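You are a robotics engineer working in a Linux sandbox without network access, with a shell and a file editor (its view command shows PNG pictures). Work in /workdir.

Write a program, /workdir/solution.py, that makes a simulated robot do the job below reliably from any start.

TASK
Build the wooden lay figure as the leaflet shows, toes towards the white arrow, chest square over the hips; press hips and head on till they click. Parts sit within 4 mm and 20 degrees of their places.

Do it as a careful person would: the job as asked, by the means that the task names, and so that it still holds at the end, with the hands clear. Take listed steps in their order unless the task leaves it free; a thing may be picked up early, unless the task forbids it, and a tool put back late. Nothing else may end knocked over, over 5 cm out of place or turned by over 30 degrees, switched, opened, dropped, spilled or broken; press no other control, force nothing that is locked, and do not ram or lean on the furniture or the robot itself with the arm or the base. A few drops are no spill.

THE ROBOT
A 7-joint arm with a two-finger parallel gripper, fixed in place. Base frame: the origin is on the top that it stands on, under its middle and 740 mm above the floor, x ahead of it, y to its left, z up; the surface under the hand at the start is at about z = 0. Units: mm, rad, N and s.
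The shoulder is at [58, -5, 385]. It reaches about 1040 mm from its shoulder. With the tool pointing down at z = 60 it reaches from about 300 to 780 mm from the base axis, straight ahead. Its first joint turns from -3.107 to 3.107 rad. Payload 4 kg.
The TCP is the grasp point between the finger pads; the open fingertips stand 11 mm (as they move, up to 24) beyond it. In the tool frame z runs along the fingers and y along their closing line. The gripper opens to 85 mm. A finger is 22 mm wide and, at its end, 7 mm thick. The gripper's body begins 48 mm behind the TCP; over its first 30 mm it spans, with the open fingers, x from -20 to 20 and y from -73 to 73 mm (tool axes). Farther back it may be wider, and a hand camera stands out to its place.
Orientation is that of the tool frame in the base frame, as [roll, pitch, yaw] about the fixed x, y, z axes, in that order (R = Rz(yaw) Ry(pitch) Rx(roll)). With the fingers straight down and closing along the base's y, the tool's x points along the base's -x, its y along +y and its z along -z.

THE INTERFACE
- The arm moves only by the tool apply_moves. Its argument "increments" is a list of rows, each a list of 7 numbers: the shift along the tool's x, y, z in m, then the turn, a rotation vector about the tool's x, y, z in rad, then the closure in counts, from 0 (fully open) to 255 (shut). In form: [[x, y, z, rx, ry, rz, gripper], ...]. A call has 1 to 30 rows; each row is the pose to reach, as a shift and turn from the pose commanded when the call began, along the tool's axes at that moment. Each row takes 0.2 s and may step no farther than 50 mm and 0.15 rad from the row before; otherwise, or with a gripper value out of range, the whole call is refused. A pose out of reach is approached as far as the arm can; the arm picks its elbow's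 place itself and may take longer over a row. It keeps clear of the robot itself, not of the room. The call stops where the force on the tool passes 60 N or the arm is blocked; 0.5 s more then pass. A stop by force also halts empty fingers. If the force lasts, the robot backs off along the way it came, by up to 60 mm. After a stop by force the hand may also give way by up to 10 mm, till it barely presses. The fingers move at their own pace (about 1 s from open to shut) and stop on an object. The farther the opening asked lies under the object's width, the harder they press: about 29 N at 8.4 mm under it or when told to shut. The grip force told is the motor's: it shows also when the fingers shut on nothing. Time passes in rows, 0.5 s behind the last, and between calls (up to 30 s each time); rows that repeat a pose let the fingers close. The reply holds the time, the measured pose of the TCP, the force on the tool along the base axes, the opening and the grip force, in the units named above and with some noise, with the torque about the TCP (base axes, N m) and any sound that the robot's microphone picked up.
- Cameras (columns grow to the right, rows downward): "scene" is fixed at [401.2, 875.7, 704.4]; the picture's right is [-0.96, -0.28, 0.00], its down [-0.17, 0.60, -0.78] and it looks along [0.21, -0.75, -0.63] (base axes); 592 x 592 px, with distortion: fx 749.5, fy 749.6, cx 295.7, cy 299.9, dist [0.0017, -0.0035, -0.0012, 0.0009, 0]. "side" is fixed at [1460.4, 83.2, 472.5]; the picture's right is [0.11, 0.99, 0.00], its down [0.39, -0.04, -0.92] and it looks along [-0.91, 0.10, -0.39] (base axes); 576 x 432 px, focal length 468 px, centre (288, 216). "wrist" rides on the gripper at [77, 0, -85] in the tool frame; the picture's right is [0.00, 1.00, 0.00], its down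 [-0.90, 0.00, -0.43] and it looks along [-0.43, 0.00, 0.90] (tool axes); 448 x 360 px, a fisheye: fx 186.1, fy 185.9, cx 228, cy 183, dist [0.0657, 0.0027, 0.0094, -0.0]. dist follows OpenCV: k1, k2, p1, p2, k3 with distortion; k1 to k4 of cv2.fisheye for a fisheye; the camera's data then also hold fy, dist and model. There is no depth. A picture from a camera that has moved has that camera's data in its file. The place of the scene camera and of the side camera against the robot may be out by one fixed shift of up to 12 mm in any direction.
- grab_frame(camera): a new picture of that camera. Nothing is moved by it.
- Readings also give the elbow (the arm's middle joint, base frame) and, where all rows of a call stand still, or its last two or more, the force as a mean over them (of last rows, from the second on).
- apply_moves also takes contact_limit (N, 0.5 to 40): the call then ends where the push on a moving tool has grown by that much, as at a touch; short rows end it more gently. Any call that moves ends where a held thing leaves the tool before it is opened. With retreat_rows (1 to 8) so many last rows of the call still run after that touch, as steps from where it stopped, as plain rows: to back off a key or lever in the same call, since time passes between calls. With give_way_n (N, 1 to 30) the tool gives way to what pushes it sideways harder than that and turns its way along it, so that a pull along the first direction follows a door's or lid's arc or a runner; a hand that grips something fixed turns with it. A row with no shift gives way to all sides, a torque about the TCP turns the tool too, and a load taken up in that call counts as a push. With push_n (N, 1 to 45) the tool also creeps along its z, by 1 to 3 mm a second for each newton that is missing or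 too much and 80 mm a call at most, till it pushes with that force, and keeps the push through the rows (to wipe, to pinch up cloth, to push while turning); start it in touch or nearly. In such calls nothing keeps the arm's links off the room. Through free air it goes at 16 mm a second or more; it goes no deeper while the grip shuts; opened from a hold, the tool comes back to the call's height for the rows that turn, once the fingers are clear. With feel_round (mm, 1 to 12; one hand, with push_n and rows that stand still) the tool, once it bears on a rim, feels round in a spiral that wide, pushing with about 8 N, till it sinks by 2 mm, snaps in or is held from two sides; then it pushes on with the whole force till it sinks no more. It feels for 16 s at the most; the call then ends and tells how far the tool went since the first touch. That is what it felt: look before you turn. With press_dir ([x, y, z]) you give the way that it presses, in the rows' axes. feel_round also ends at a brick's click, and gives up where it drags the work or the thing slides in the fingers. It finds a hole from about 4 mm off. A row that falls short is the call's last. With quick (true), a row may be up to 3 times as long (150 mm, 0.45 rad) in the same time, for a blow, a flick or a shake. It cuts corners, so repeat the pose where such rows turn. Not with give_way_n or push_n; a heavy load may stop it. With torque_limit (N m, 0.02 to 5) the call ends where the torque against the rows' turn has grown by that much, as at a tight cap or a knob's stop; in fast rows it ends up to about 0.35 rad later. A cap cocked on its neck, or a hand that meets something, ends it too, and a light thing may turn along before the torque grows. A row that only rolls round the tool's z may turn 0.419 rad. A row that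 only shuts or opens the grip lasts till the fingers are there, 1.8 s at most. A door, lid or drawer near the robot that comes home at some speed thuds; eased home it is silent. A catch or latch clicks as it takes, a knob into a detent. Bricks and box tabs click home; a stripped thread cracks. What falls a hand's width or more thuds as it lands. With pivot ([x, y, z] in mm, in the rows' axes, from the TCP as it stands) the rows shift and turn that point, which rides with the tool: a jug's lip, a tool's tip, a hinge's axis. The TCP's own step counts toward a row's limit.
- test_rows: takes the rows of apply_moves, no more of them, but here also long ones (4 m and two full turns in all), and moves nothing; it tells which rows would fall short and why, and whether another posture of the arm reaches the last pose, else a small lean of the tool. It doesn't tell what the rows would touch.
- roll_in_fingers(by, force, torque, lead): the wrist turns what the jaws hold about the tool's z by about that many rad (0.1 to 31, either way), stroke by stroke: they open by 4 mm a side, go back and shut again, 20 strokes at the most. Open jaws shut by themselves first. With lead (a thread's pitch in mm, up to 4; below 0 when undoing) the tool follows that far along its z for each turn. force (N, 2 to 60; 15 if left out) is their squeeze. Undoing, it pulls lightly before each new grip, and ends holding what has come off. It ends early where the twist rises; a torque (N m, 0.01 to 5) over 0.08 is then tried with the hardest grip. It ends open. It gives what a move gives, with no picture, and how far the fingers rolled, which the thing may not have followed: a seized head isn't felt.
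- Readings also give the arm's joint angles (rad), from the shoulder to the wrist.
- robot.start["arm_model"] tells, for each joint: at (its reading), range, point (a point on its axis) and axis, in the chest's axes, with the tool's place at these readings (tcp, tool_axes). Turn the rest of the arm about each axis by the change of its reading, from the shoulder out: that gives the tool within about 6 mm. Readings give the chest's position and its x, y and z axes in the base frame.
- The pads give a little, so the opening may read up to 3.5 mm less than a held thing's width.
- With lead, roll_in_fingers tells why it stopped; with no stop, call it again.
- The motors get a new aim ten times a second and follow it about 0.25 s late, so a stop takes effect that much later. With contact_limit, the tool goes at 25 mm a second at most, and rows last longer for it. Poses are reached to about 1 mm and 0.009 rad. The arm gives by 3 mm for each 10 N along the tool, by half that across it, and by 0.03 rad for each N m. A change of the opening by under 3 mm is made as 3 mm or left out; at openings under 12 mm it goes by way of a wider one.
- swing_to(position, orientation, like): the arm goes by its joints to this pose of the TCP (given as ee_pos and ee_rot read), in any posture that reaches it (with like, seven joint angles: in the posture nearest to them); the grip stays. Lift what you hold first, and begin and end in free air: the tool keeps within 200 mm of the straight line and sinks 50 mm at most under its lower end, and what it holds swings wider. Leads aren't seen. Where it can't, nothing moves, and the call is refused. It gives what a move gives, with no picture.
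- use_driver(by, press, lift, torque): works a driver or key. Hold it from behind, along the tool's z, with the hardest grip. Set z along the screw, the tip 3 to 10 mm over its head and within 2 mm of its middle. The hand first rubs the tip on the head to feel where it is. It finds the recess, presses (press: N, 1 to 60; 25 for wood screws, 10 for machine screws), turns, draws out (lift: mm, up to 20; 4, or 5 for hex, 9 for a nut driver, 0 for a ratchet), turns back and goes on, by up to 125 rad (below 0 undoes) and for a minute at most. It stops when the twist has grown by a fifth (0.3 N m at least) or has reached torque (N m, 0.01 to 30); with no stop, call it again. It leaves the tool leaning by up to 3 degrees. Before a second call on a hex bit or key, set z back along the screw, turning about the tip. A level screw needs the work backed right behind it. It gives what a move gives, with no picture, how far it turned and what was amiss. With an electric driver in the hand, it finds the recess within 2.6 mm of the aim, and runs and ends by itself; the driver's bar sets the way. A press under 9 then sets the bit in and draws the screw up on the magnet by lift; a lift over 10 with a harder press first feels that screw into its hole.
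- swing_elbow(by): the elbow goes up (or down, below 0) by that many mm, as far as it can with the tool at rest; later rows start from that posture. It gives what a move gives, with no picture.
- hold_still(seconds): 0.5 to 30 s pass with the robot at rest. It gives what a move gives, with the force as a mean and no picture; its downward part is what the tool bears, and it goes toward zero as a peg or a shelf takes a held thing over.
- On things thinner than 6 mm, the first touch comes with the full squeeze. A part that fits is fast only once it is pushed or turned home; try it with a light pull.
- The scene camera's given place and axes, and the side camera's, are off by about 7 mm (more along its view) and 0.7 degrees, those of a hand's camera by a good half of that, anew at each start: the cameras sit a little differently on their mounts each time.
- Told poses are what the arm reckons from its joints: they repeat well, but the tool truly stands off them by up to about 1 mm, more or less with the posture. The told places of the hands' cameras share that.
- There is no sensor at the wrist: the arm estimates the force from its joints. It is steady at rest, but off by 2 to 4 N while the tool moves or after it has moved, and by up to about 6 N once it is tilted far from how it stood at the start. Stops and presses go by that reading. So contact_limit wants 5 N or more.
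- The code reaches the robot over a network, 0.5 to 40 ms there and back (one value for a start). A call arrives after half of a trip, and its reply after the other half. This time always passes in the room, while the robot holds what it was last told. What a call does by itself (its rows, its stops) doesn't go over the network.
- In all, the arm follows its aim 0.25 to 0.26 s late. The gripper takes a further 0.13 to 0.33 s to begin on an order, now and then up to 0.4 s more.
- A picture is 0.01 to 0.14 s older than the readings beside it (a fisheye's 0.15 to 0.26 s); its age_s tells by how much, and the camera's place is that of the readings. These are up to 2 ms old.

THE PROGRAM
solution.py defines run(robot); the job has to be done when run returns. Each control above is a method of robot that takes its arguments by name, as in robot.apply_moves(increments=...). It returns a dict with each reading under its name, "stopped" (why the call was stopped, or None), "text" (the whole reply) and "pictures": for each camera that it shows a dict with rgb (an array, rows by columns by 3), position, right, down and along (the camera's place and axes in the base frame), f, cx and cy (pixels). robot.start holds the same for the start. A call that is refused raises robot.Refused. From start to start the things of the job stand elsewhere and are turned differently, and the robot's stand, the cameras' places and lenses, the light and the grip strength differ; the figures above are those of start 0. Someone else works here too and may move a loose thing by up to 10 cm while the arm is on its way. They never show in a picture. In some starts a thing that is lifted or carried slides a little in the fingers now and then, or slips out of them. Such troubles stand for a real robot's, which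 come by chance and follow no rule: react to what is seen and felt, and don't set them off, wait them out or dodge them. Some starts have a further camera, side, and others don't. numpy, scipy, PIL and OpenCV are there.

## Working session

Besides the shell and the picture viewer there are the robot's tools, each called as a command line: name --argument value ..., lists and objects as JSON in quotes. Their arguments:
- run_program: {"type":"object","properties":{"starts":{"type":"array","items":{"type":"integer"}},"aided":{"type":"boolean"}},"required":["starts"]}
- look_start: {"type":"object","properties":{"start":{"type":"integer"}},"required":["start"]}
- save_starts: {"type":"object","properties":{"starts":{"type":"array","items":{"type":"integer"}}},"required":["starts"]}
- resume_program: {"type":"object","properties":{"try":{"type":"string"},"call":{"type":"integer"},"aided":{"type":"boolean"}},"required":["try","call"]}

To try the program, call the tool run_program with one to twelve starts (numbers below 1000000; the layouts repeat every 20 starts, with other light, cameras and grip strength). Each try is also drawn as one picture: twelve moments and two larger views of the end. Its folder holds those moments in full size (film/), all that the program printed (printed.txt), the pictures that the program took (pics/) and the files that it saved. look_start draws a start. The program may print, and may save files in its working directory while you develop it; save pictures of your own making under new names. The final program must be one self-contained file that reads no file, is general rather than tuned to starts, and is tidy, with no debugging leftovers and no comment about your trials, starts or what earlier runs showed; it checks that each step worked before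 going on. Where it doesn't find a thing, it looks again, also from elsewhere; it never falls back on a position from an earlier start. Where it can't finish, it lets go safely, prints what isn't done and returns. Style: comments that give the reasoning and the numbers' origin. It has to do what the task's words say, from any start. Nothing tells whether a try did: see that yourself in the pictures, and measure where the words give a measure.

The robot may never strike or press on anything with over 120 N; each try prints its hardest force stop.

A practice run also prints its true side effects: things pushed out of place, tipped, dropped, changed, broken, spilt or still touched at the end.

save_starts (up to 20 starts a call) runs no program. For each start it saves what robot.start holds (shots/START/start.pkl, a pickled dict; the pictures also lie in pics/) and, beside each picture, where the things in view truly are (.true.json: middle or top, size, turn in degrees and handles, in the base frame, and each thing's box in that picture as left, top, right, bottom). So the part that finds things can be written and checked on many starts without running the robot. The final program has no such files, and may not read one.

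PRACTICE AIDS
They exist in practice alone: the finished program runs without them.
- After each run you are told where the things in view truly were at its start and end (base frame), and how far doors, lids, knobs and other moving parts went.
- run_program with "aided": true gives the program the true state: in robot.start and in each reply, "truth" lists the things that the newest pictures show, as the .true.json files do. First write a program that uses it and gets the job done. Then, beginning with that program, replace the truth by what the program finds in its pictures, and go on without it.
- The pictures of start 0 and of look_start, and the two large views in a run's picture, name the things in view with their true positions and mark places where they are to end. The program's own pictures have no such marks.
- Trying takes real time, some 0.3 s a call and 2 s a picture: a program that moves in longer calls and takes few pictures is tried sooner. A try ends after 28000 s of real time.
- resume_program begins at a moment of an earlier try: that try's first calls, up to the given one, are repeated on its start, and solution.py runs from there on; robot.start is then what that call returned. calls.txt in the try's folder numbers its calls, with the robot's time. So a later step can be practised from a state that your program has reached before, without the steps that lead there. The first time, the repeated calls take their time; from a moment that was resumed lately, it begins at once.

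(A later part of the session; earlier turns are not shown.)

```bash
cd /workdir; cat src/f_room.py src/j_plan.py
```

```text
# --------------------------------------------------------------------------
# Keeping clear, and moving
# --------------------------------------------------------------------------

CUBE = grid([0, 1], [0, 1], [0, 1])


class Room:
    """What stands on the table, as clouds of points, and how far the robot is from it."""

    def __init__(self, kinematics):
        self.kin = kinematics
        # The robot's own mounting plate and mast.
        self.clouds = {"robot": np.vstack([box_points([-105, -175, 0], [115, 210, 105], 20),
                                           box_points([-95, 135, 105], [-45, 185, 900], 25)])}
        self.board = self.stand = None

    def ground(self, points, rim=0.0):
        """Height of the table, the board or the stand's disc under the points; rim widens the board."""
        points = np.asarray(points, float)
        if self.board is None:
            return np.full(points.shape[:-1], BOARD_TOP)
        local = apply(inv(self.board.pose), points)[..., :2]
        height = np.where((np.abs(local) < BOARD_HALF + rim).all(-1), BOARD_TOP, 0.0)
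        return np.where(np.linalg.norm(points[..., :2] - self.stand.pose[:2, 3], axis=-1) < DISC_RADIUS, DISC_TOP, height)

    def points(self, skip=()):
        return np.vstack([cloud for name, cloud in self.clouds.items() if name not in skip])

    def note(self, *bodies):
        for body in bodies:
            self.clouds[body] = body.cloud()

    @staticmethod
    def around(points, spots):
        """The points that a hand working at one of the spots could meet; far ones are thinned out."""
        distance = cKDTree(spots).query(points)[0]
        return np.vstack([points[distance < 70], thin(points[(distance >= 70) & (distance < 290)], 5.0)])

    @staticmethod
    def gap(poses, boxes, points, enough=20.0, too_close=-np.inf):
        """Least distance (up to enough) of boxes that ride with the poses from the points."""
        least = enough
        low, high = boxes[:, 0].min(0) - enough, boxes[:, 1].max(0) + enough
        for T in np.reshape(poses, (-1, 4, 4)):
            local = (points - T[:3, 3]) @ T[:3, :3]
            local = local[((local > low) & (local < high)).all(1)]
            if len(local):
                least = min(least, box_gap(local, boxes).min())
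            if least < too_close:
                break
        return least

    def floor_gaps(self, poses, boxes):
        """For each pose, the least height of the boxes' corners over the board or the table."""
        corners = (boxes[:, None, 0] + CUBE * (boxes[:, None, 1] - boxes[:, None, 0])).reshape(-1, 3)
        poses = np.reshape(poses, (-1, 4, 4))
        corners = corners @ poses[:, :3, :3].transpose(0, 2, 1) + poses[:, None, :3, 3]
        return (corners[..., 2] - self.ground(corners, 1.0)).min(1)

    def floor_gap(self, poses, boxes):
        return self.floor_gaps(poses, boxes).min()

    def arm_gap(self, q, points):
        """Least distance of the links from the points and the table; they are 100 mm thick, and 82 at the hand."""
        T, joints, _ = self.kin.forward(q)
        chain = np.concatenate([joints[:, [1, 3, 5]], (T[:, :3, 3] - 175 * T[:, :3, 2])[:, None]], 1)
        steps = [(i, s) for i in range(3) for s in np.linspace(0, 1, 8)]
        spots = np.array([chain[:, i] + s * (chain[:, i + 1] - chain[:, i]) for i, s in steps])
        gaps = spots[..., 2] - BOARD_TOP
        tall = points[points[:, 2] > spots[..., 2].min() - 100]
        if len(tall):
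            gaps = np.minimum(gaps, cKDTree(tall).query(spots)[0])
        return (gaps.min(1) - [50 - 9 * s * (i == 2) for i, s in steps]).min()


# --------------------------------------------------------------------------
# Choosing a grasp that serves both for taking a part up and for setting it down
# --------------------------------------------------------------------------

ALL_ROUND = [heading(yaw) for yaw in np.arange(24) * np.pi / 12]


def level_pinches(kind):
    """The pinches with a level closing line that a lying part offers: its two outermost points face each other."""
    hull, lying = SHAPES[kind].hull, rest_poses(kind)[0]
    for closing in [heading(yaw) @ lying[:3, :3] for yaw in np.arange(48) * np.pi / 24]:
        a, b = hull[np.argmax(hull @ closing)], hull[np.argmin(hull @ closing)]
        if angle(a - b, closing) < 0.3:  # well inside the friction cone of rubber on wood
            yield (a + b) / 2, [closing], (a - b) @ closing, 0.6


# Where a part can be pinched: (middle between the pads, closing lines, width, cost).
PINCHES = {
    "shin": [(41 * Z, ALL_ROUND, 18.2, 0), (31 * Z, [Z, -Z], 62.0, 0.6)],
    "thigh": [(41 * Z, ALL_ROUND, 22.0, 0), (28 * Z, [Z, -Z], 56.0, 0.6)],
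    "hips": [(9 * Z, [X, -X], 52.2, 0), (9 * Z, [Y, -Y], 31.4, 0),
             ([14, 0, 14], [Z, -Z], 28.0, 0.6), ([-14, 0, 14], [Z, -Z], 28.0, 0.6)],
    "ball": [(8 * Z, ALL_ROUND, 26.6, 0), (8 * Z, [Z, -Z], 16.0, 0.3)],
    "chest": [(40 * Z, [Y, -Y], 34.6, 0), (40 * Z, [X, -X], 57.8, 0.5), (25 * Z, [Z, -Z], 50.0, 0.6)],
    "arm": [([8.8, 0, 4], [X, -X], 28.4, 0), ([0, 0, -5.5], [Z, -Z], 33.0, 0.8),
            ([5, 0, 5.5], [Y, -Y], 13.8, 0), ([5, 0, 8], [Y, -Y], 13.8, 0.1),
            *[([LIMB_X, 0, z], ALL_ROUND, width, cost) for z, width, cost in
              ((-13, 14.4, 0.3), (-33, 12.6, 0.3), (-53, 12.0, 0.3), (-83, 11.0, 0.9))]],
    "head": [(28 * Z, ALL_ROUND, 27.8, 0), *level_pinches("head")],
}
# Where on the pad the pinch lies: (back from the tip, off the pad's middle, cost). Near an edge it holds worse.
PADS = [(depth, side, deep + 0.05 * abs(side)) for depth, deep in ((11, 0), (7.5, 0.15), (5, 0.45), (3.5, 0.9))
        for side in (0, -3.5, 3.5, -7, 7)] + [(2.5, -8.5, 2.0), (2.5, 8.5, 2.0)]
BACK_OFF = 45.0  # mm behind a grasp from which the hand comes in along its fingers
HOVER = 40.0     # mm over a part's way in at which the swings begin and end
LET_GO = 7.0     # mm by which the fingers open to let go
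SQUEEZE = 9.0    # mm under a part's width at which they press their hardest


class Place:
    """Where a part is to go: the poses that will do, and how far it slides down into them.

    drop is how far above its seat the part may be let go, where the fingers have no room lower down,
    and hover how far above it the swing ends.
    """

    def __init__(self, poses, depth=0.0, drop=0.0):
        self.poses, self.depth, self.drop, self.hover = poses, depth, drop, depth + HOVER


@dataclass
class Pick:
    """How to take a part: the tool's pose in the part's frame before and after the fingers shut, and
    the posture at BACK_OFF behind it."""
    cost: float
    reach: np.ndarray
    grasp: np.ndarray
    width: float
    opening: float
    posture: np.ndarray


@dataclass
class Put:
    """How to set a part down: which of the place's poses it gets, and the posture in which it hovers."""
    cost: float
    place: Place
    index: int
    drop: float
    posture: np.ndarray


@dataclass
class Plan:
    cost: float
    part: Body
    lift: float
    pick: Pick
    put: Put


@functools.lru_cache(maxsize=None)
def grasp_table(kind):
    """Tool poses in the part's frame, with their widths and costs: a row for each way in, a column for each pad."""
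    pinches = [(axes(closing, np.cross(closing, Z if abs(closing[2]) < 1 else X), middle) @ turn(Y * lean), width, cost)
               for middle, closings, width, cost in PINCHES[kind]
               for closing in closings for lean in np.arange(48) * np.pi / 24]
    poses = np.array([[pose @ shift([side, 0, depth - finger_tip(width)]) for depth, side, _ in PADS]
                      for pose, width, _ in pinches])
    widths, costs = np.array([pinch[1:] for pinch in pinches]).T
    return poses, widths, costs[:, None] + np.array(PADS)[:, 2]


def pinch_points(kind):
    """For each way in, the middle between the pads."""
    grasps, widths, _ = grasp_table(kind)
    return grasps[:, 0, :3, 3] + (finger_tip(widths) - PADS[0][0])[:, None] * grasps[:, 0, :3, 2]


def threading_costs(kind):
    """For each way in, what speaks against it where the part is to go on a rod or into a hole."""
    grasps = grasp_table(kind)[0][:, 0]
    sight = unit((grasps @ MOUNT)[:, :3, 3] - mouth(kind))
    # A camera that looks across the bore has to judge the way in by distance, its weakest sense.
    costs = 1.2 * np.maximum(0, 0.6 - sight[:, 2])
    if kind == "arm":
        costs += 0.4 * (np.abs(sight[:, 1]) < 0.45 * sight[:, 0])  # the limb hides the pin
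    # A push that passes the pinch at a distance turns the part between the pads.
    return costs + 0.07 * np.abs(np.sum(np.cross(pinch_points(kind), Z) * grasps[:, :3, 1], 1))


def askew(kind, pose, skew):
    """The grasp table's poses turned by skew about the upright line through each pinch.

    Fingers that shut from there swivel a lying part into line. That gives the hand new ways
    in where the part is far off or hemmed in.
    """
    grasps = grasp_table(kind)[0]
    if not skew:
        return grasps
    return np.array([turn(skew * pose[2, :3], pinch) for pinch in pinch_points(kind)])[:, None] @ grasps


def swept(width):
    """The room that the hand takes while it comes in or backs off along its fingers."""
    return hand_boxes(width) - [[0, 0, BACK_OFF], [0, 0, 0]]


def tight(gap):
    """The cost of passing something at this distance; 1.5 mm is what pictures and arm may be off together."""
    return np.where(gap > 1.5, 3 / np.clip(gap, 1.5, 6) - 0.5, np.inf)


def parking(room, part, rests):
    """The rest poses, turned all round, at the four roomiest spots of the board within easy reach (540 mm)."""
    spots = apply(room.board.pose, grid(span(-270, 270, 20), span(-85, 85, 20), [BOARD_TOP]))
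    free = cKDTree(room.points([part, "rim"])[:, :2]).query(spots[:, :2])[0] - part.shape.radius
    worth = np.where(free > 10, np.minimum(free, 70) - 0.2 * np.abs(np.linalg.norm(spots, axis=1) - 540), -np.inf)
    rests = [rest @ twin for rest in rests for twin in TWINS.get(part.kind, [np.eye(4)])]
    poses = []
    for _ in range(4):
        if worth.max() > -np.inf:
            spot = spots[worth.argmax()]
            worth[np.linalg.norm(spots - spot, axis=1) < 90] = -np.inf
            poses += [shift(spot) @ turn(Z * yaw) @ rest for yaw in np.arange(12) * np.pi / 6 for rest in rests]
    return np.array(poses).reshape(-1, 4, 4)


class Planner:
    """Searches for the grasps that bring a part to one of some places; it keeps what it has worked out.

    After a failure, unrest adds a random cost to each way in and each goal, so that the next try is a different one.
    """

    def __init__(self, driver, part, places, unrest=0.0, without=()):
        self.driver, self.room, self.kin, self.part, self.unrest = driver, driver.room, driver.kin, part, unrest
        self.grasps, self.widths, costs = grasp_table(part.kind)
        self.costs = costs + unrest * driver.random.random((len(costs), 1))
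        if places[0].depth:
            self.costs += threading_costs(part.kind)[:, None]
        self.goals = [(place, index) for place in places for index in range(len(place.poses))]
        self.poses = np.concatenate([place.poses for place in places])
        self.whim = unrest * driver.random.random(len(self.poses))
        self.onward = self.rough_cost(self.poses @ self.grasps[:, None, 0])
        self.own, self.points = thin(part.shape.points, 3.0), self.room.points([part, *without])
        self.near = self.room.around(self.points, self.poses[:, :3, 3])
        self.known = {}

    def rough_cost(self, tools):
        """A quick rating of tool poses: upright is best; infinite where the arm or the table plainly rules them out."""
        reach = np.linalg.norm(tools[..., :3, 3] - self.kin.wrist * tools[..., :3, 2] - self.kin.points[1], axis=-1)
        stretch = reach / (self.kin.upper + self.kin.fore)
        up = tools[..., 2, :]
        cost = 0.35 * np.arccos(np.clip(-up[..., 2], -1, 1)) ** 2 + 2 * np.abs(up[..., 1]) + 8 * np.maximum(stretch - 0.9, 0)
        lowest = np.minimum(up @ [-60, 0, -64, 1], up @ [100, 0, -80, 1])  # the corners of the hand's box and camera
        possible = (stretch > 0.3) & (stretch < 0.985) & (up[..., 2] < 0.05) & (np.abs(up[..., 1]) < 0.45) & (lowest > 0)
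        return np.where(possible, cost, np.inf)

    def floor_cost(self, tools, width):
        return 0.4 * tight(self.room.floor_gaps(tools, hand_boxes(width)) + 0.4)

    def posture_for(self, way):
        """(cost, posture): the easiest posture from which the arm can follow this way of tool poses."""
        postures = self.kin.postures(way[0])
        for q in postures[np.argsort(self.driver.effort(postures) + 2 * self.kin.strain(postures))][:4]:
            followed = self.driver.track(q, way)
            if followed is not None and self.room.arm_gap(followed, self.points) > 12:
                return self.kin.strain(followed).max(), q
        return np.inf, None

    def room_to_take(self, pose, reach, grasp, width, lift, near):
        """(cost, opening) for coming in over the part at this pose and lifting it."""
        best, tool = (np.inf, None), pose @ reach
        swivel = np.linalg.norm(rotvec(inv(reach) @ grasp))
        if swivel > 0.01 and self.room.gap(tool @ inv(grasp), self.part.shape.boxes, near, 2) < 0:
            return best
        # Askew, the part takes more room between the 22 mm wide pads.
        for spare in (6.0, 4.0, 2.5) + (8.5, 11.0) * int(swivel > 0.01):
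            opening = min(width + 2 * spare, 85)
            boxes = swept(opening)
            if best[0] > tight(spare + 1):
                gap = min(self.room.gap(reach, boxes, self.own, 6) + 1, self.room.gap(tool, boxes, near, 6),
                          3 * self.room.floor_gap(tool, boxes))
                best = min(best, (tight(gap), opening), key=lambda choice: choice[0])
        rising = [shift(Z * height) @ tool for height in span(0, lift, 10)]
        return best if best[1] and self.room.gap(rising, hand_boxes(width), near, 2, 1.5) > 1.5 else (np.inf, None)

    def room_to_put(self, tool, width, place):
        """(cost, drop) for bringing the part down to its place and letting go of it."""
        best, boxes = (np.inf, None), swept(width + LET_GO)
        for drop in np.arange(0, place.drop + 0.1, 2.0):
            raised = shift(Z * drop) @ tool
            if best[0] > 0.08 * drop:
                cost = 0.08 * drop + tight(self.room.gap(raised, boxes, self.near, 6)) + self.floor_cost(raised, width)[0]
                above = [shift(Z * height) @ tool for height in span(drop, place.hover, 10)]
                if cost < best[0] and self.room.gap(above, hand_boxes(width), self.near, 2, 1.5) > 1.5:
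                    best = (cost, drop)
        return best

    def once(self, method, tool, *more):
        """The method's answer for a tool pose, worked out once: turned parts give the same poses many times over."""
        key = (method.__name__, np.round(tool + 1e-4, 2).tobytes())
            self.known[key] = method(tool, *more)

    def blocked(self, tool, width, near):
        """Whether something is in the hand's way, wherever on the pads the pinch lies."""
        return self.room.gap(tool, swept(width + 5) + [[8.5, 0, 0], [-8.5, 0, -8.5]], near, 2) < 1.5

    def posture_to_put(self, tool, place, drop):
        high, low = (shift(Z * height) @ tool for height in (place.hover, drop))
        return self.posture_for([high, low, low @ shift(-BACK_OFF * Z)])

    def open_goals(self, way):
        """The twelve likeliest goals at which the hand has room when it holds the part by this way in."""
        def is_open(j):
            tool = shift(Z * self.goals[j][0].drop) @ self.poses[j] @ self.grasps[way, 0]
            return np.isfinite(self.onward[way, j]) and not self.once(self.blocked, tool, self.widths[way], self.near)

        if way not in self.known:
            self.known[way] = list(itertools.islice(filter(is_open, np.argsort(self.onward[way])), 12))
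        return self.known[way]

    def put(self, grasp, width, budget=np.inf, goals=None):
        """The cheapest way under budget to set the part down from this grasp, or None.

        Goals that turn out to be beyond the arm are struck from the list.
        """
        best, tools = None, self.poses @ grasp
        rough = self.rough_cost(tools) + self.whim
        goals = list(np.argsort(rough)) if goals is None else goals
        for j in goals[:]:
            place, index = self.goals[j]
            room, drop = self.once(self.room_to_put, tools[j], width, place) if rough[j] < budget else (np.inf, None)
            if rough[j] + room < budget:
                strain, posture = self.once(self.posture_to_put, tools[j], place, drop)
                if posture is None:
                    goals.remove(j)
                elif rough[j] + room + strain < budget:
                    best = Put(rough[j] + room + strain, place, index, drop, posture)
                    budget = best.cost - 0.05
        return best

    def direct(self, pose, lift=HOVER, budget=np.inf, patience=400, skew=0.0):
        """The cheapest way found under budget to bring the part from this pose to a place in one grasp, or None."""
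        # First the ways in that the arm reaches at both ends; then the pads that stay off the table.
        reaches = askew(self.part.kind, pose, skew)
        first = self.costs + self.rough_cost(pose @ reaches[:, 0])[:, None]
        second = self.onward.min(1)
        first[first.min(1) + second >= budget] = np.inf
        for i in np.flatnonzero(np.isfinite(first[:, 0])):
            first[i] += self.floor_cost(pose @ reaches[i], self.widths[i])
        # Pads of one way in tend to fail together, so its later pads wait till other ways were tried.
        bound = first + second[:, None]
        order = np.argsort(bound + 0.12 * np.argsort(np.argsort(first, 1), 1), None)
        near = self.room.around(self.points, apply(pose, [self.part.shape.middle]))
        best, shut = None, {}
        for i, pad in zip(*np.unravel_index(order[np.isfinite(bound.flat[order])], bound.shape)):
            if bound[i, pad] >= budget:
                continue
            reach, grasp, width = reaches[i, pad], self.grasps[i, pad], self.widths[i]
            if i not in shut:
                shut[i] = self.blocked(pose @ reaches[i, 0], width, near)
            if shut[i] or not self.open_goals(i):
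                continue
            patience -= 1
            if patience < 0:
                break
            room, opening = self.room_to_take(pose, reach, grasp, width, lift, near)
            put = self.put(grasp, width, budget - first[i, pad] - room, self.open_goals(i)) if opening else None
            if put:
                tool = pose @ reach
                strain, posture = self.posture_for([tool @ shift(-BACK_OFF * Z), tool, shift(Z * lift) @ tool])
                pick, shut[i] = Pick(first[i, pad] + room + strain, reach, grasp, width, opening, posture), posture is None
                if pick.cost + put.cost < budget:
                    best = Plan(pick.cost + put.cost, self.part, lift, pick, put)
                    budget, patience = best.cost - 0.05, min(patience, 60)
        return best

    def holds_good(self, plan):
        """Whether the hand still has room for the plan's grasp, now that things have been seen from close by."""
        near = self.room.around(self.points, [self.part.middle])
        pick = plan.pick
        room, opening = self.room_to_take(self.part.pose, pick.reach, pick.grasp, pick.width, plan.lift, near)
        pick.opening = opening or pick.opening
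        return room < pick.cost + 0.7

    def detour(self, lift=HOVER, budget=np.inf, patience=24):
        """The first leg of the cheapest way found that sets the part down on the board for a new grasp, or None."""
        poses = parking(self.room, self.part, safe_rests(self.part.kind))
        there = self.costs[:, :1] + self.rough_cost(poses @ self.grasps[:, None, 0])
        first = (self.rough_cost(self.part.pose @ self.grasps[:, 0])[:, None] + there).min(0)
        bound = first + (there + self.onward.min(1)[:, None]).min(0)
        best, order = None, bound.copy()
        for _ in range(patience):
            if not np.isfinite(order).any():
                break
            k = order.argmin()
            # Poses like one that was tried tend to fare alike, so they wait their turn.
            order += 0.3 * (np.sum(poses[:, :3, :3] * poses[k, :3, :3], (1, 2)) > 2.6) + 0.1 * (poses[:, 2, :3] @ poses[k, 2, :3] > 0.9)
            order[k] = np.inf
            second = self.direct(poses[k], budget=budget - first[k], patience=120)
            if second:
                leg = Planner(self.driver, self.part, [Place([poses[k]])], self.unrest)
                plan = leg.direct(self.part.pose, lift, budget - second.cost, 200)
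                if plan:
                    plan.cost += second.cost
                    best, budget = plan, plan.cost - 0.25
        return best
```

```bash
cd /workdir; cat w/lg.py w/why.py w/dev_hook.py w/sim.py w/exp1.py
```

```text
import sys
exec(open('/workdir/w/core.py').read()); exec(open('/workdir/w/dev_hook.py').read())
from mont import mont
def draw(b,w,others=(),size=130,s=3,at=None):
    bs=b if isinstance(b,list) else [b]
    c=w.project(bs[0].middle if at is None else at); o=np.round(c)-size//2
    im=cv2.warpAffine(w.rgb[...,::-1].copy(),np.float32([[s,0,-o[0]*s],[0,s,-o[1]*s]]),(int(size*s),int(size*s)),flags=cv2.INTER_CUBIC)
    for b in bs:
      for u in (w.project(b.outline(w,others)[0])-o)*s: cv2.circle(im,tuple(np.round(u*8).astype(int)),5,(255,0,0),-1,cv2.LINE_AA,3)
    return im
class Lazy(dict):
    def __getitem__(s,n):
        v=dict.__getitem__(s,n)
        if isinstance(v,Frozen): v=v.thaw(); s[n]=v
        return v
def L(run):
    D=undump(f'/workdir/runs/{run}/log.pkl'); D['V']=Lazy({(v.d['n'] if isinstance(v,Frozen) else v.n):v for v in D['views']}); D['R']={x[0]:x[3] for x in D['log']}; return D
def CK(run,n):
    import glob,re
    c=max(c for c in (int(re.findall(r'ck(\d+)',f)[0]) for f in glob.glob(f'/workdir/runs/{run}/ck*.pkl')) if c<=n)
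    return undump(f'/workdir/runs/{run}/ck{c}.pkl')
def show(log,a,b):
    for n,name,k,r in log:
        if a<=n<=b and name!='grab_frame':
            inc=k.get('increments'); kk={x:y for x,y in k.items() if x not in('increments','like','orientation')}
            print(n,name[:5],(len(inc),(np.array(inc[-1][:6])*1000).round(1)) if inc else '',kk,r.get('clock'),r.get('ee_pos'),r.get('ee_rot'),r.get('force'),r.get('gripper_width'),extra(r)[:300])
from bench import *
from collections import Counter
def why(job,p,skew=0,wo=()):
    pl=job.planner(p,job.figure.seats[:1],wo); G=askew(p.kind,p.pose,skew); tools=p.pose@G[:,0]
    print(p.kind,p.middle,'r %.0f'%np.hypot(*p.middle[:2]),'local',apply(inv(job.room.board.pose),p.middle),'up',p.pose[2,:3],'zaxis',p.pose[:3,2],'cover',[c.kind for c in job.cover(p)])
    reach=np.linalg.norm(tools[:,:3,3]-pl.kin.wrist*tools[:,:3,2]-pl.kin.points[1],axis=1)/(pl.kin.upper+pl.kin.fore)
    r=pl.rough_cost(tools); C=Counter(); ex={}
    near=job.room.around(pl.points,[p.middle])
    for i in np.flatnonzero(np.isfinite(r)):
        w=pl.widths[i]; fl=pl.floor_cost(p.pose@G[i],w)
        if not np.isfinite(fl).any(): k='floor'
        elif pl.blocked(tools[i],w,near): k='blocked '+' '.join(x.split(':')[0] for x in blockers(job.driver,tools[i],w+5,[p]).split()[:-1])
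        else:
            k='noroom'
            for pad in np.argsort(fl+pl.costs[i])[:8]:
                if not np.isfinite(fl[pad]): break
                room,o=pl.room_to_take(p.pose,G[i,pad],pl.grasps[i,pad],w,HOVER,near); t=p.pose@G[i,pad]
                if o: k='ok' if pl.posture_for([t@shift(-BACK_OFF*Z),t,shift(Z*HOVER)@t])[1] is not None else 'posture'; break
                k='noroom own%d '%(job.room.gap(G[i,pad],swept(w+5),pl.own,6)<.5)+' '.join(x.split(':')[0] for x in blockers(job.driver,t,w+5,[p]).split()[:-1])
        C[k,int(w)]+=1; ex[k,int(w)]='L%d s%.3f'%(np.degrees(angle(tools[i,:3,2],-Z)),reach[i])
    print('  ways',np.isfinite(r).sum(),'; '.join('%s w%d x%d %s'%(*k,n,ex[k]) for k,n in sorted(C.items())))
if __name__=='__main__':
  for a in sys.argv[1:]:
    lay,kind=a.split(':'); job=undump(f'bench/f{lay}.pkl') if lay[0]!='s' else world(int(lay[1:]))[0]
    for p in job.watch.loose:
        if p.kind==kind:
            for sk in SKEWS: why(job,p,sk,job.watch.loose)

import pickle, time, traceback, io, os
np.set_printoptions(suppress=True, precision=2, linewidth=200)
NOTES=[]
def note(*a):
    NOTES.append(' '.join(str(np.round(x,2)) if isinstance(x,(float,np.ndarray,np.floating)) else str(x) for x in a))
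    with open('notes.txt','a') as f: f.write('%d %s\n'%(Rec.me.n if Rec.me else 0,NOTES[-1]))
def gap6(a,b):
    return b[:3,3]-a[:3,3], np.degrees(rotvec(b@inv(a)))
def extra(r):
    std=('clock','ee_','force','mean force','ft_t','gripper_','joint','elbow','chest')
    return ' | '.join(l for l in r['text'].split('\n') if not l.startswith(std))
class Rec:
    me=None
    def __init__(s,robot,n=0): s.r=robot; s.start=robot.start; s.Refused=robot.Refused; s.n=n; s.log=[]; s.t=0; Rec.me=s
    def __getattr__(s,name):
        f=getattr(s.r,name)
        def g(**k):
            s.n+=1; t=time.time()
            r=f(**k); s.t+=time.time()-t
            s.log.append((s.n,name,k,{a:b for a,b in r.items() if a not in('pictures',)}))
            return r
        return g
class Pk(pickle.Pickler):
    def persistent_id(s,o):
        if isinstance(o,type) and globals().get(o.__name__) is o and o.__module__==View.__module__: return ('c',o.__name__)
        if isinstance(o,Shape): return ('s',[k for k,v in SHAPES.items() if v is o][0])
        if isinstance(o,Rec): return ('r',0)
class Un(pickle.Unpickler):
    def persistent_load(s,p): return globals()[p[1]] if p[0]=='c' else SHAPES[p[1]] if p[0]=='s' else Rec.me
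def _get(s):
    d=dict(s.__dict__); d.update(field=None,lab=None); d['rgb']=cv2.imencode('.png',s.rgb)[1]; return d
def _set(s,d):
    s.__dict__.update(d); s.rgb=cv2.imdecode(d['rgb'],1)
    s.lab=cv2.GaussianBlur(cv2.cvtColor(s.rgb.astype(np.float32)/255,cv2.COLOR_RGB2Lab),(0,0),0.6)*np.float32([1,2,2])
View.__getstate__,View.__setstate__=_get,_set
def dump(o,f):
    with open(f,'wb') as h: Pk(h,4).dump(o)
def undump(f): return Un(open(f,'rb')).load()
ALLVIEWS=[]
def _cp(s):
    o=View.__new__(View); o.__dict__.update(s.__dict__); return o
View.__copy__=_cp
class Frozen:
    def __init__(s,d): s.d=d
    def thaw(s):
        o=View.__new__(View); _set(o,s.d); return o
_look=Driver.look
def look(s,camera='wrist'):
    v=_look(s,camera); v.n=Rec.me.n; ALLVIEWS.append(Frozen(_get(v))); return v
Driver.look=look
def blockers(d,t,w,skip=()):
    o=[(getattr(k,'kind',k),round(float(d.room.gap(t,swept(w),c)),1)) for k,c in d.room.clouds.items() if k not in skip]
    return ' '.join('%s:%s'%x for x in o if x[1]<6)+' floor:%.1f'%d.room.floor_gap(t,swept(w))
def desc(p):
    if not p: return 'NONE'
    g=p.put.place.poses[p.put.index]
    return 'c%.1f(%.1f %.1f) L%d,%d d%d o%.0f-%.0f'%(p.cost,p.pick.cost,p.put.cost,np.degrees(angle((p.part.pose@p.pick.reach)[:3,2],-Z)),np.degrees(angle((g@p.pick.grasp)[:3,2],-Z)),p.put.drop,p.pick.opening,p.pick.width)+("" if np.allclose(p.pick.reach,p.pick.grasp) else "skew%d"%np.degrees(np.linalg.norm(rotvec(inv(p.pick.reach)@p.pick.grasp))))
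from bench import *
def sim(lay,job=None,verbose=True):
    if job is None: job,B=world(lay)
    w=job.watch; out=[]; t0=time.time()
    for i in range(24):
        seat=next((s for s in job.figure.seats if not s.part),None)
        if not seat: break
        try: p=job.choose(seat.kind)
        except Trouble as e:
            for m in w.missing[:]: w.add(m); w.missing.remove(m)
            out.append('FAIL %s'%e); dump(job,f'bench/f{lay}.pkl'); break
        job.driver.reading=dict(job.driver.reading,**{'joint angles':p.put.posture})
        w.remove(p.part); to=isinstance(p.put.place,Seat); d=desc(p).split()
        if to: w.seat(p.part,p.put.place)
        else: p.part.pose=p.put.place.poses[p.put.index]; w.add(tidy(p.part))
        if not to or p.cost>2: out.append('%s%s %.1f %s o%s'%(p.part.kind,'' if to else '>B',p.cost,d[2],d[4][1:]))
        if i>17: out.append('LOOP'); dump(job,f'bench/f{lay}.pkl'); break
    print(lay,'%.0fs'%(time.time()-t0),i,' | '.join(out),flush=True)
if __name__=='__main__':
    for lay in map(int,sys.argv[1:]): sim(lay)

RESUME=None
CAP=1500
_next=Job.next_step
def next_step(s):
    if Rec.me.n>CAP: note('END cap'); return None
    step=_next(s)
    if not step: note('END')
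    elif s.figure: s.watch.survey.views=[]; dump(s,'ck%d.pkl'%Rec.me.n)
    return step
Job.next_step=next_step
def run(robot):
    t=time.time()
    if RESUME:
        robot=Rec(robot,RESUME[1]); job=undump('/workdir/runs/%s/ck%d.pkl'%RESUME); job.driver.reading=robot.start
    else:
        robot=Rec(robot); job=Job(robot)
    try:
        try: job.work()
        finally: job.finish()
    except Exception: traceback.print_exc()
    finally:
        dump(dict(job=job,log=robot.log,views=ALLVIEWS),'log.pkl'); print(round(time.time()-t),round(robot.t))
```

```bash
cd /workdir; sed -n 1,330p src/m_job.py
```

```text
# --------------------------------------------------------------------------
# Knowing where things are
# --------------------------------------------------------------------------

# Shifts of the tool (its own axes) from which a second and a third picture may be taken.
GLANCES = grid([-30, 0, 30], [-55, -30, 0, 30, 55], [0, -30, -60])


class Watch:
    """Keeps track of the stand and the parts: those in the figure, the loose ones and the missing ones."""

    def __init__(self, driver):
        self.driver, self.room, self.survey = driver, driver.room, Survey(driver)
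        self.figure, self.loose, self.missing = None, [], []
        self.hints = []  # where missing parts were last seen, or seem to be
        # What has to be looked at before the work can go on.
        self.to_search = self.to_review = self.stand_lost = False

    @property
    def bodies(self):
        return self.loose + self.figure.bodies + [self.survey.holder, self.survey.leaflet]

    def begin(self):
        views = self.survey.first_look()
        self.figure = Figure(self.survey.stand)
        self.missing = [Body(kind, self.room.board.pose) for kind, count in PARTS.items() for _ in range(count)]
        self.find(views, (-450, -225), (450, 225))
        self.to_search = bool(self.missing)

    def sharpness(self, tool, points):
        """How well a picture with the tool at this pose would tell where the points are: a 3 x 3 weight."""
        view, load = self.driver.view.moved(tool), self.driver.load
        seen = view.shows(points, 12)
        if load:
            seen[seen] = ~Body(load.kind, tool @ load.pose).hides(view.eye, points[seen])
        rays = points[seen] - view.eye
        rays /= np.sum(rays ** 2, 1, keepdims=True)
        return np.sum(rays ** 2) * np.eye(3) - rays.T @ rays

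    def stereo(self, bodies):
        """Three pictures of the bodies: from the two places near by that add most, and last from where the tool is."""
        driver, views = self.driver, []
        home, points = driver.aim @ driver.drift, self.room.points()
        margin = min(5, 0.7 * driver.clearance(home, points))
        subject = np.vstack([thin(body.cloud(), body.shape.radius / 3) for body in bodies])
        tools = [shift(Z * rise) @ home @ shift(offset) for offset in GLANCES for rise in (0, 30)]
        options = [(tool, self.sharpness(tool, subject)) for tool in tools]
        known = self.sharpness(home, subject) + 1e-6 * np.eye(3)
        while options and len(views) < 2:
            tool, weight = options.pop(int(np.argmin([np.trace(inv(known + weight)) for _, weight in options])))
            if driver.can_glide([(driver.tool, tool), (home, tool)], points, margin):
                driver.glide(tool)
                views.append(driver.look())
                known = known + weight
        driver.glide(home)
        return views + [driver.look()]

    def add(self, part):
        self.loose.append(part)
        self.room.note(part)

    def remove(self, part):
        """Take a part off the table or out of the figure."""
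        self.room.clouds.pop(part, None)
        self.loose = [other for other in self.loose if other is not part]
        for seat in self.figure.filled:
            if seat.part is part:
                seat.part, seat.clicked = None, False

    def lose(self, part):
        note("LOST", part.kind)
        self.remove(part)
        self.missing.append(part)
        self.hints, self.to_search = self.hints + [part.middle], True

    def roll_call(self, views):
        """Check the loose parts that the pictures show from near by; those that have gone are missing."""
        for part in self.loose[:]:
            near = [view for view in views if np.linalg.norm(view.eye - part.middle) < 330]
            probe = Body(part.kind, part.pose)
            match = fit([probe], near, [body for body in self.bodies if body is not part], (3, 2, 2), (1.5, 0.05))[0]
            if probe.seen > 20 and match < 0.75: note("  roll", part.kind, len(near), match, probe.seen)
            if probe.seen > 20 and match < 0.4:
                self.lose(part)

    def follow_figure(self, views):
        self.stand_lost = not self.figure.follow(views, self.bodies)
        self.room.note(*self.figure.bodies)
        if self.stand_lost:
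            raise Trouble("the stand is not where it was")

    def examine(self, seat, views, highest=0.0):
        best = self.figure.examine(seat, views, self.bodies, highest)
        self.room.note(*self.figure.bodies)
        return best

    def find(self, views, low, high):
        """Look for the missing parts in a box (low and high x and y in the board's frame)."""
        found, guesses = find_parts(views, self.room.board, low, high, [part.kind for part in self.missing], self.bodies)
        for part in found:
            note("found", part.kind, part.match, part.middle, part.pose[2, :3])
            self.missing.remove(next(other for other in self.missing if other.kind == part.kind))
            self.add(part)
        self.hints = [guess.middle for guess in guesses]

    def search(self):
        """Look for the missing parts: round where each was last seen, then over the board, then over the whole table.

        Each wide look is followed by close ones at the places that were nearly convincing.
        """
        if any(np.linalg.norm(spot[:2] - self.figure.stand.pose[:2, 3]) < DISC_RADIUS for spot in self.hints):
            self.review()
        for length, back, front in (None, None, None), (350, 105, -125), (525, 200, -200):
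            if self.missing and length:
                views = self.survey.overview(length, back, front)
                self.roll_call(views)
                self.find(views, (-length - 100, front - 100), (length + 100, back + 150))
            for spot in self.hints:
                if self.missing:
                    views, local = self.survey.around(spot * [1, 1, 0]), apply(inv(self.room.board.pose), spot)[:2]
                    self.roll_call(views)
                    self.find(views, local - 150, local + 150)
        self.to_search, self.hints = False, []

    def find_stand(self):
        views = self.survey.around(self.figure.stand.pose[:3, 3])
        if not self.figure.follow(views, self.bodies):
            Group(self.figure.bodies).pose = find_stand(views, self.room.board).pose
        self.follow_figure(views)

    def review(self):
        """Look at the figure from all sides, and check every part in it."""
        figure = self.figure
        top = max(body.cloud()[:, 2].max() for body in figure.bodies)
        views = self.survey.circle(figure.stand.pose, top)
        note("REVIEW", len(views))
        for _ in range(2):  # the parts' turns and the figure's place are found by turns
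            self.follow_figure(views)
            fits = [(seat, self.examine(seat, views)) for seat in figure.filled]
        for seat, best in fits:
            # A part that has clicked, or that bears another, is there whatever the pictures say.
            sure = seat.clicked or seat.kind not in ("arm", figure.filled[-1].kind)
            if best.match < 0.45 and best.seen > 60 and not sure:
                self.lose(seat.part)
        # A part that is missed may be in its seat after all.
        for part in self.missing[:]:
            for seat in figure.vacant(part.kind):
                best = self.examine(seat, views)
                if part in self.missing and best.match > 0.75 and best.seen > 60:
                    self.missing.remove(part)
                    self.seat(part, seat)
        self.to_review = False

    def seat(self, part, seat):
        seat.part = part
        self.figure.arrange()
        self.room.note(*self.figure.bodies)


# --------------------------------------------------------------------------
# The job
# --------------------------------------------------------------------------

SKEWS = (0.0, 0.13, -0.13, 0.26, -0.26, 0.52, -0.52)


class Hunch:
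    """Where the way in may be: chances over the misses along x and y (mm) and, for two holes, in twist.

    Along x, the way the camera looks, errors are half as large again as along y, where the fingers
    centre the part. A twist counts by how far it shifts a leg's hole.
    """

    def __init__(self, two_holes):
        self.misses = grid(span(-5, 5, 0.4), span(-4, 4, 0.4), span(-1.2, 1.2, 0.4) if two_holes else [0])
        self.chance = (1 + np.sum((self.misses / [1.8, 1.2, 0.6]) ** 2, 1)) ** -2.0
        self.catch = 0.8 if two_holes else 1.0  # mm that the chamfers make up for
        self.neighbours = cKDTree(self.misses).query_ball_point(self.misses, 0.7 * self.catch)

    def likeliest(self):
        return self.misses[np.argmax([self.chance[near].sum() for near in self.neighbours])]

    def rule_out(self, miss):
        self.chance *= 1 - 0.9 * np.exp(-(np.linalg.norm(self.misses - miss, axis=1) / self.catch) ** 4)


class Job:
    """Does, step by step, whatever the state of things says is next."""

    def __init__(self, robot):
        self.driver = Driver(robot)
        self.room, self.watch = self.driver.room, Watch(self.driver)
        # The held part: its pose in the tool frame and the fingers' opening when it was last sure.
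        self.held = self.first_hold = self.grip_width = None
        self.fumbles = 0  # how often it could not be set down from this grasp
        self.unrest = 0.0

    @property
    def figure(self):
        return self.watch.figure

    @property
    def in_hand(self):
        return self.driver.load.pose

    def work(self):
        """Go on till all is done, or till one part has had 15 setbacks; a clean build takes under 20 steps."""
        for _ in range(100):
            step = self.next_step()
            if not step or self.unrest > 1.5:
                return
            self.attempt(step)

    def attempt(self, step):
        """After a step that went wrong, the state of things says what is next. A fit may also fail in its numbers."""
        try:
            step()
        except (Trouble, ValueError, self.driver.robot.Refused) as trouble:
            print(f"Setback: {trouble}.")
            note("TROUBLE", trouble, "" if isinstance(trouble, Trouble) else traceback.format_exc())
            self.unrest += 0.1

    def finish(self):
        """Set down what is still held, take the hand away, and tell how things stand."""
        self.fumbles = 3
        for step in (self.put_down, self.put_down, self.put_down_here):
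            if self.held:
                self.attempt(step)
        if self.figure:
            self.attempt(self.withdraw)
            undone = [f"{seat.kind} {'not home' if seat.part else 'not put on'}"
                      for seat in self.figure.seats if not (seat.part and seat.sits_well())]
        else:
            undone = ["nothing is built, as the stand was not found"]
        print("Not done: " + "; ".join(undone) + "." if undone else "The figure is built.")

    def withdraw(self):
        """Bring the hand well above all that is on the table, on the robot's side of the figure."""
        stand = self.figure.stand.pose[:3, 3]
        eye = 0.7 * stand + 520 * Z
        if not self.driver.go_to_any([(angle(T[:3, 2], -Z), T) for _, T in camera_poses(eye, stand)]):
            self.driver.nudge(100 * Z, contact_limit=8)

    def next_step(self):
        """The step to do next, or None where all is done that can be."""
        watch = self.watch
        if not self.figure:
            return watch.begin
        if watch.stand_lost:
            return watch.find_stand
        if self.held:
            return self.put_down
        if watch.to_search:
            return watch.search
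        if watch.to_review:
            return watch.review
        for seat in self.figure.filled:
            if not seat.sits_well() and seat.mended < 3:
                return functools.partial(self.mend, seat)
        for seat in self.figure.seats:
            if not seat.part:
                return functools.partial(self.bring, seat.kind)
        return None

    # ---- Choosing ----

    def planner(self, part, places, without=()):
        return Planner(self.driver, part, places, self.unrest, without)

    def cover(self, part):
        """The loose parts that lie on top of this one."""
        own = part.cloud()
        below = cKDTree(own[:, :2])

        def covers(points):
            distance, nearest = below.query(points[:, :2], distance_upper_bound=2.0)
            over = np.isfinite(distance)
            return over.sum() > 5 and points[over, 2].mean() > own[nearest[over], 2].mean() + 3
        return [other for other in self.watch.loose if other is not part and covers(other.cloud())]

    def plan_for(self, parts, seats, without=()):
        """The best way found to bring one of the parts to one of the seats, or its first leg; or None."""
        # A lying part suits fewer seats than a standing one, so it has the first choice.
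        for standing in (False, True):
            planners = [self.planner(part, seats, without) for part in parts
                        if (part.pose[2, 2] > 0.7) == standing and not self.cover(part)]
            best = cheapest(planner.direct(planner.part.pose) for planner in planners)
            # A second grasp costs about as much as one tight spot does.
            if not best or best.cost > 1.5:
                best = cheapest(planner.detour(budget=best.cost - 1 if best else np.inf) for planner in planners) or best
            if best:
                return best
        return None

    def choose(self, kind):
        """The next move towards filling a seat of this kind."""
        vacant = self.figure.vacant(kind)
        parts = [part for part in self.watch.loose if part.kind == kind]
        plan = self.plan_for(parts, vacant)
        # An arm's upper face decides from which side the hand hangs it on a shoulder, and that side
        # may be shut. Then the arm that hangs on the other shoulder moves over.
        for seat in self.figure.filled:
            if not plan and seat.kind == kind == "arm" and self.plan_for(parts, [seat], [seat.part]):
                plan = self.planner(seat.part, vacant).direct(seat.part.pose, seat.hover)
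        if plan:
            return plan
        # Failing that, the part is brought into the open; the less the fingers have to swivel it, the better.
        self.unrest += 0.2
        for skew in SKEWS:
            for part in parts:
                plan = self.bring_out(part, skew) or self.make_room(part, skew)
                if plan:
                    return plan
        # Perhaps it does not lie as was thought: it is searched for anew.
        for part in parts:
            self.watch.lose(part)
        self.watch.to_search = True
        raise Trouble(f"there is no way to take the {kind}" if parts else f"the {kind} is nowhere to be seen")

    def bring_out(self, part, skew, without=()):
        """A plan that sets the part down at a roomy spot: properly if that can be, else tilted as it lies now."""
        if all(other in without for other in self.cover(part)):
            for rests, drop in ((safe_rests(part.kind), 0), ([grounded(part.kind, part.pose)], 4)):
                spots = parking(self.room, part, rests)
                plan = len(spots) and self.planner(part, [Place(spots, drop=drop)], without).direct(part.pose, skew=skew)
                if plan:
                    return plan
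        return None

    def make_room(self, part, skew):
```

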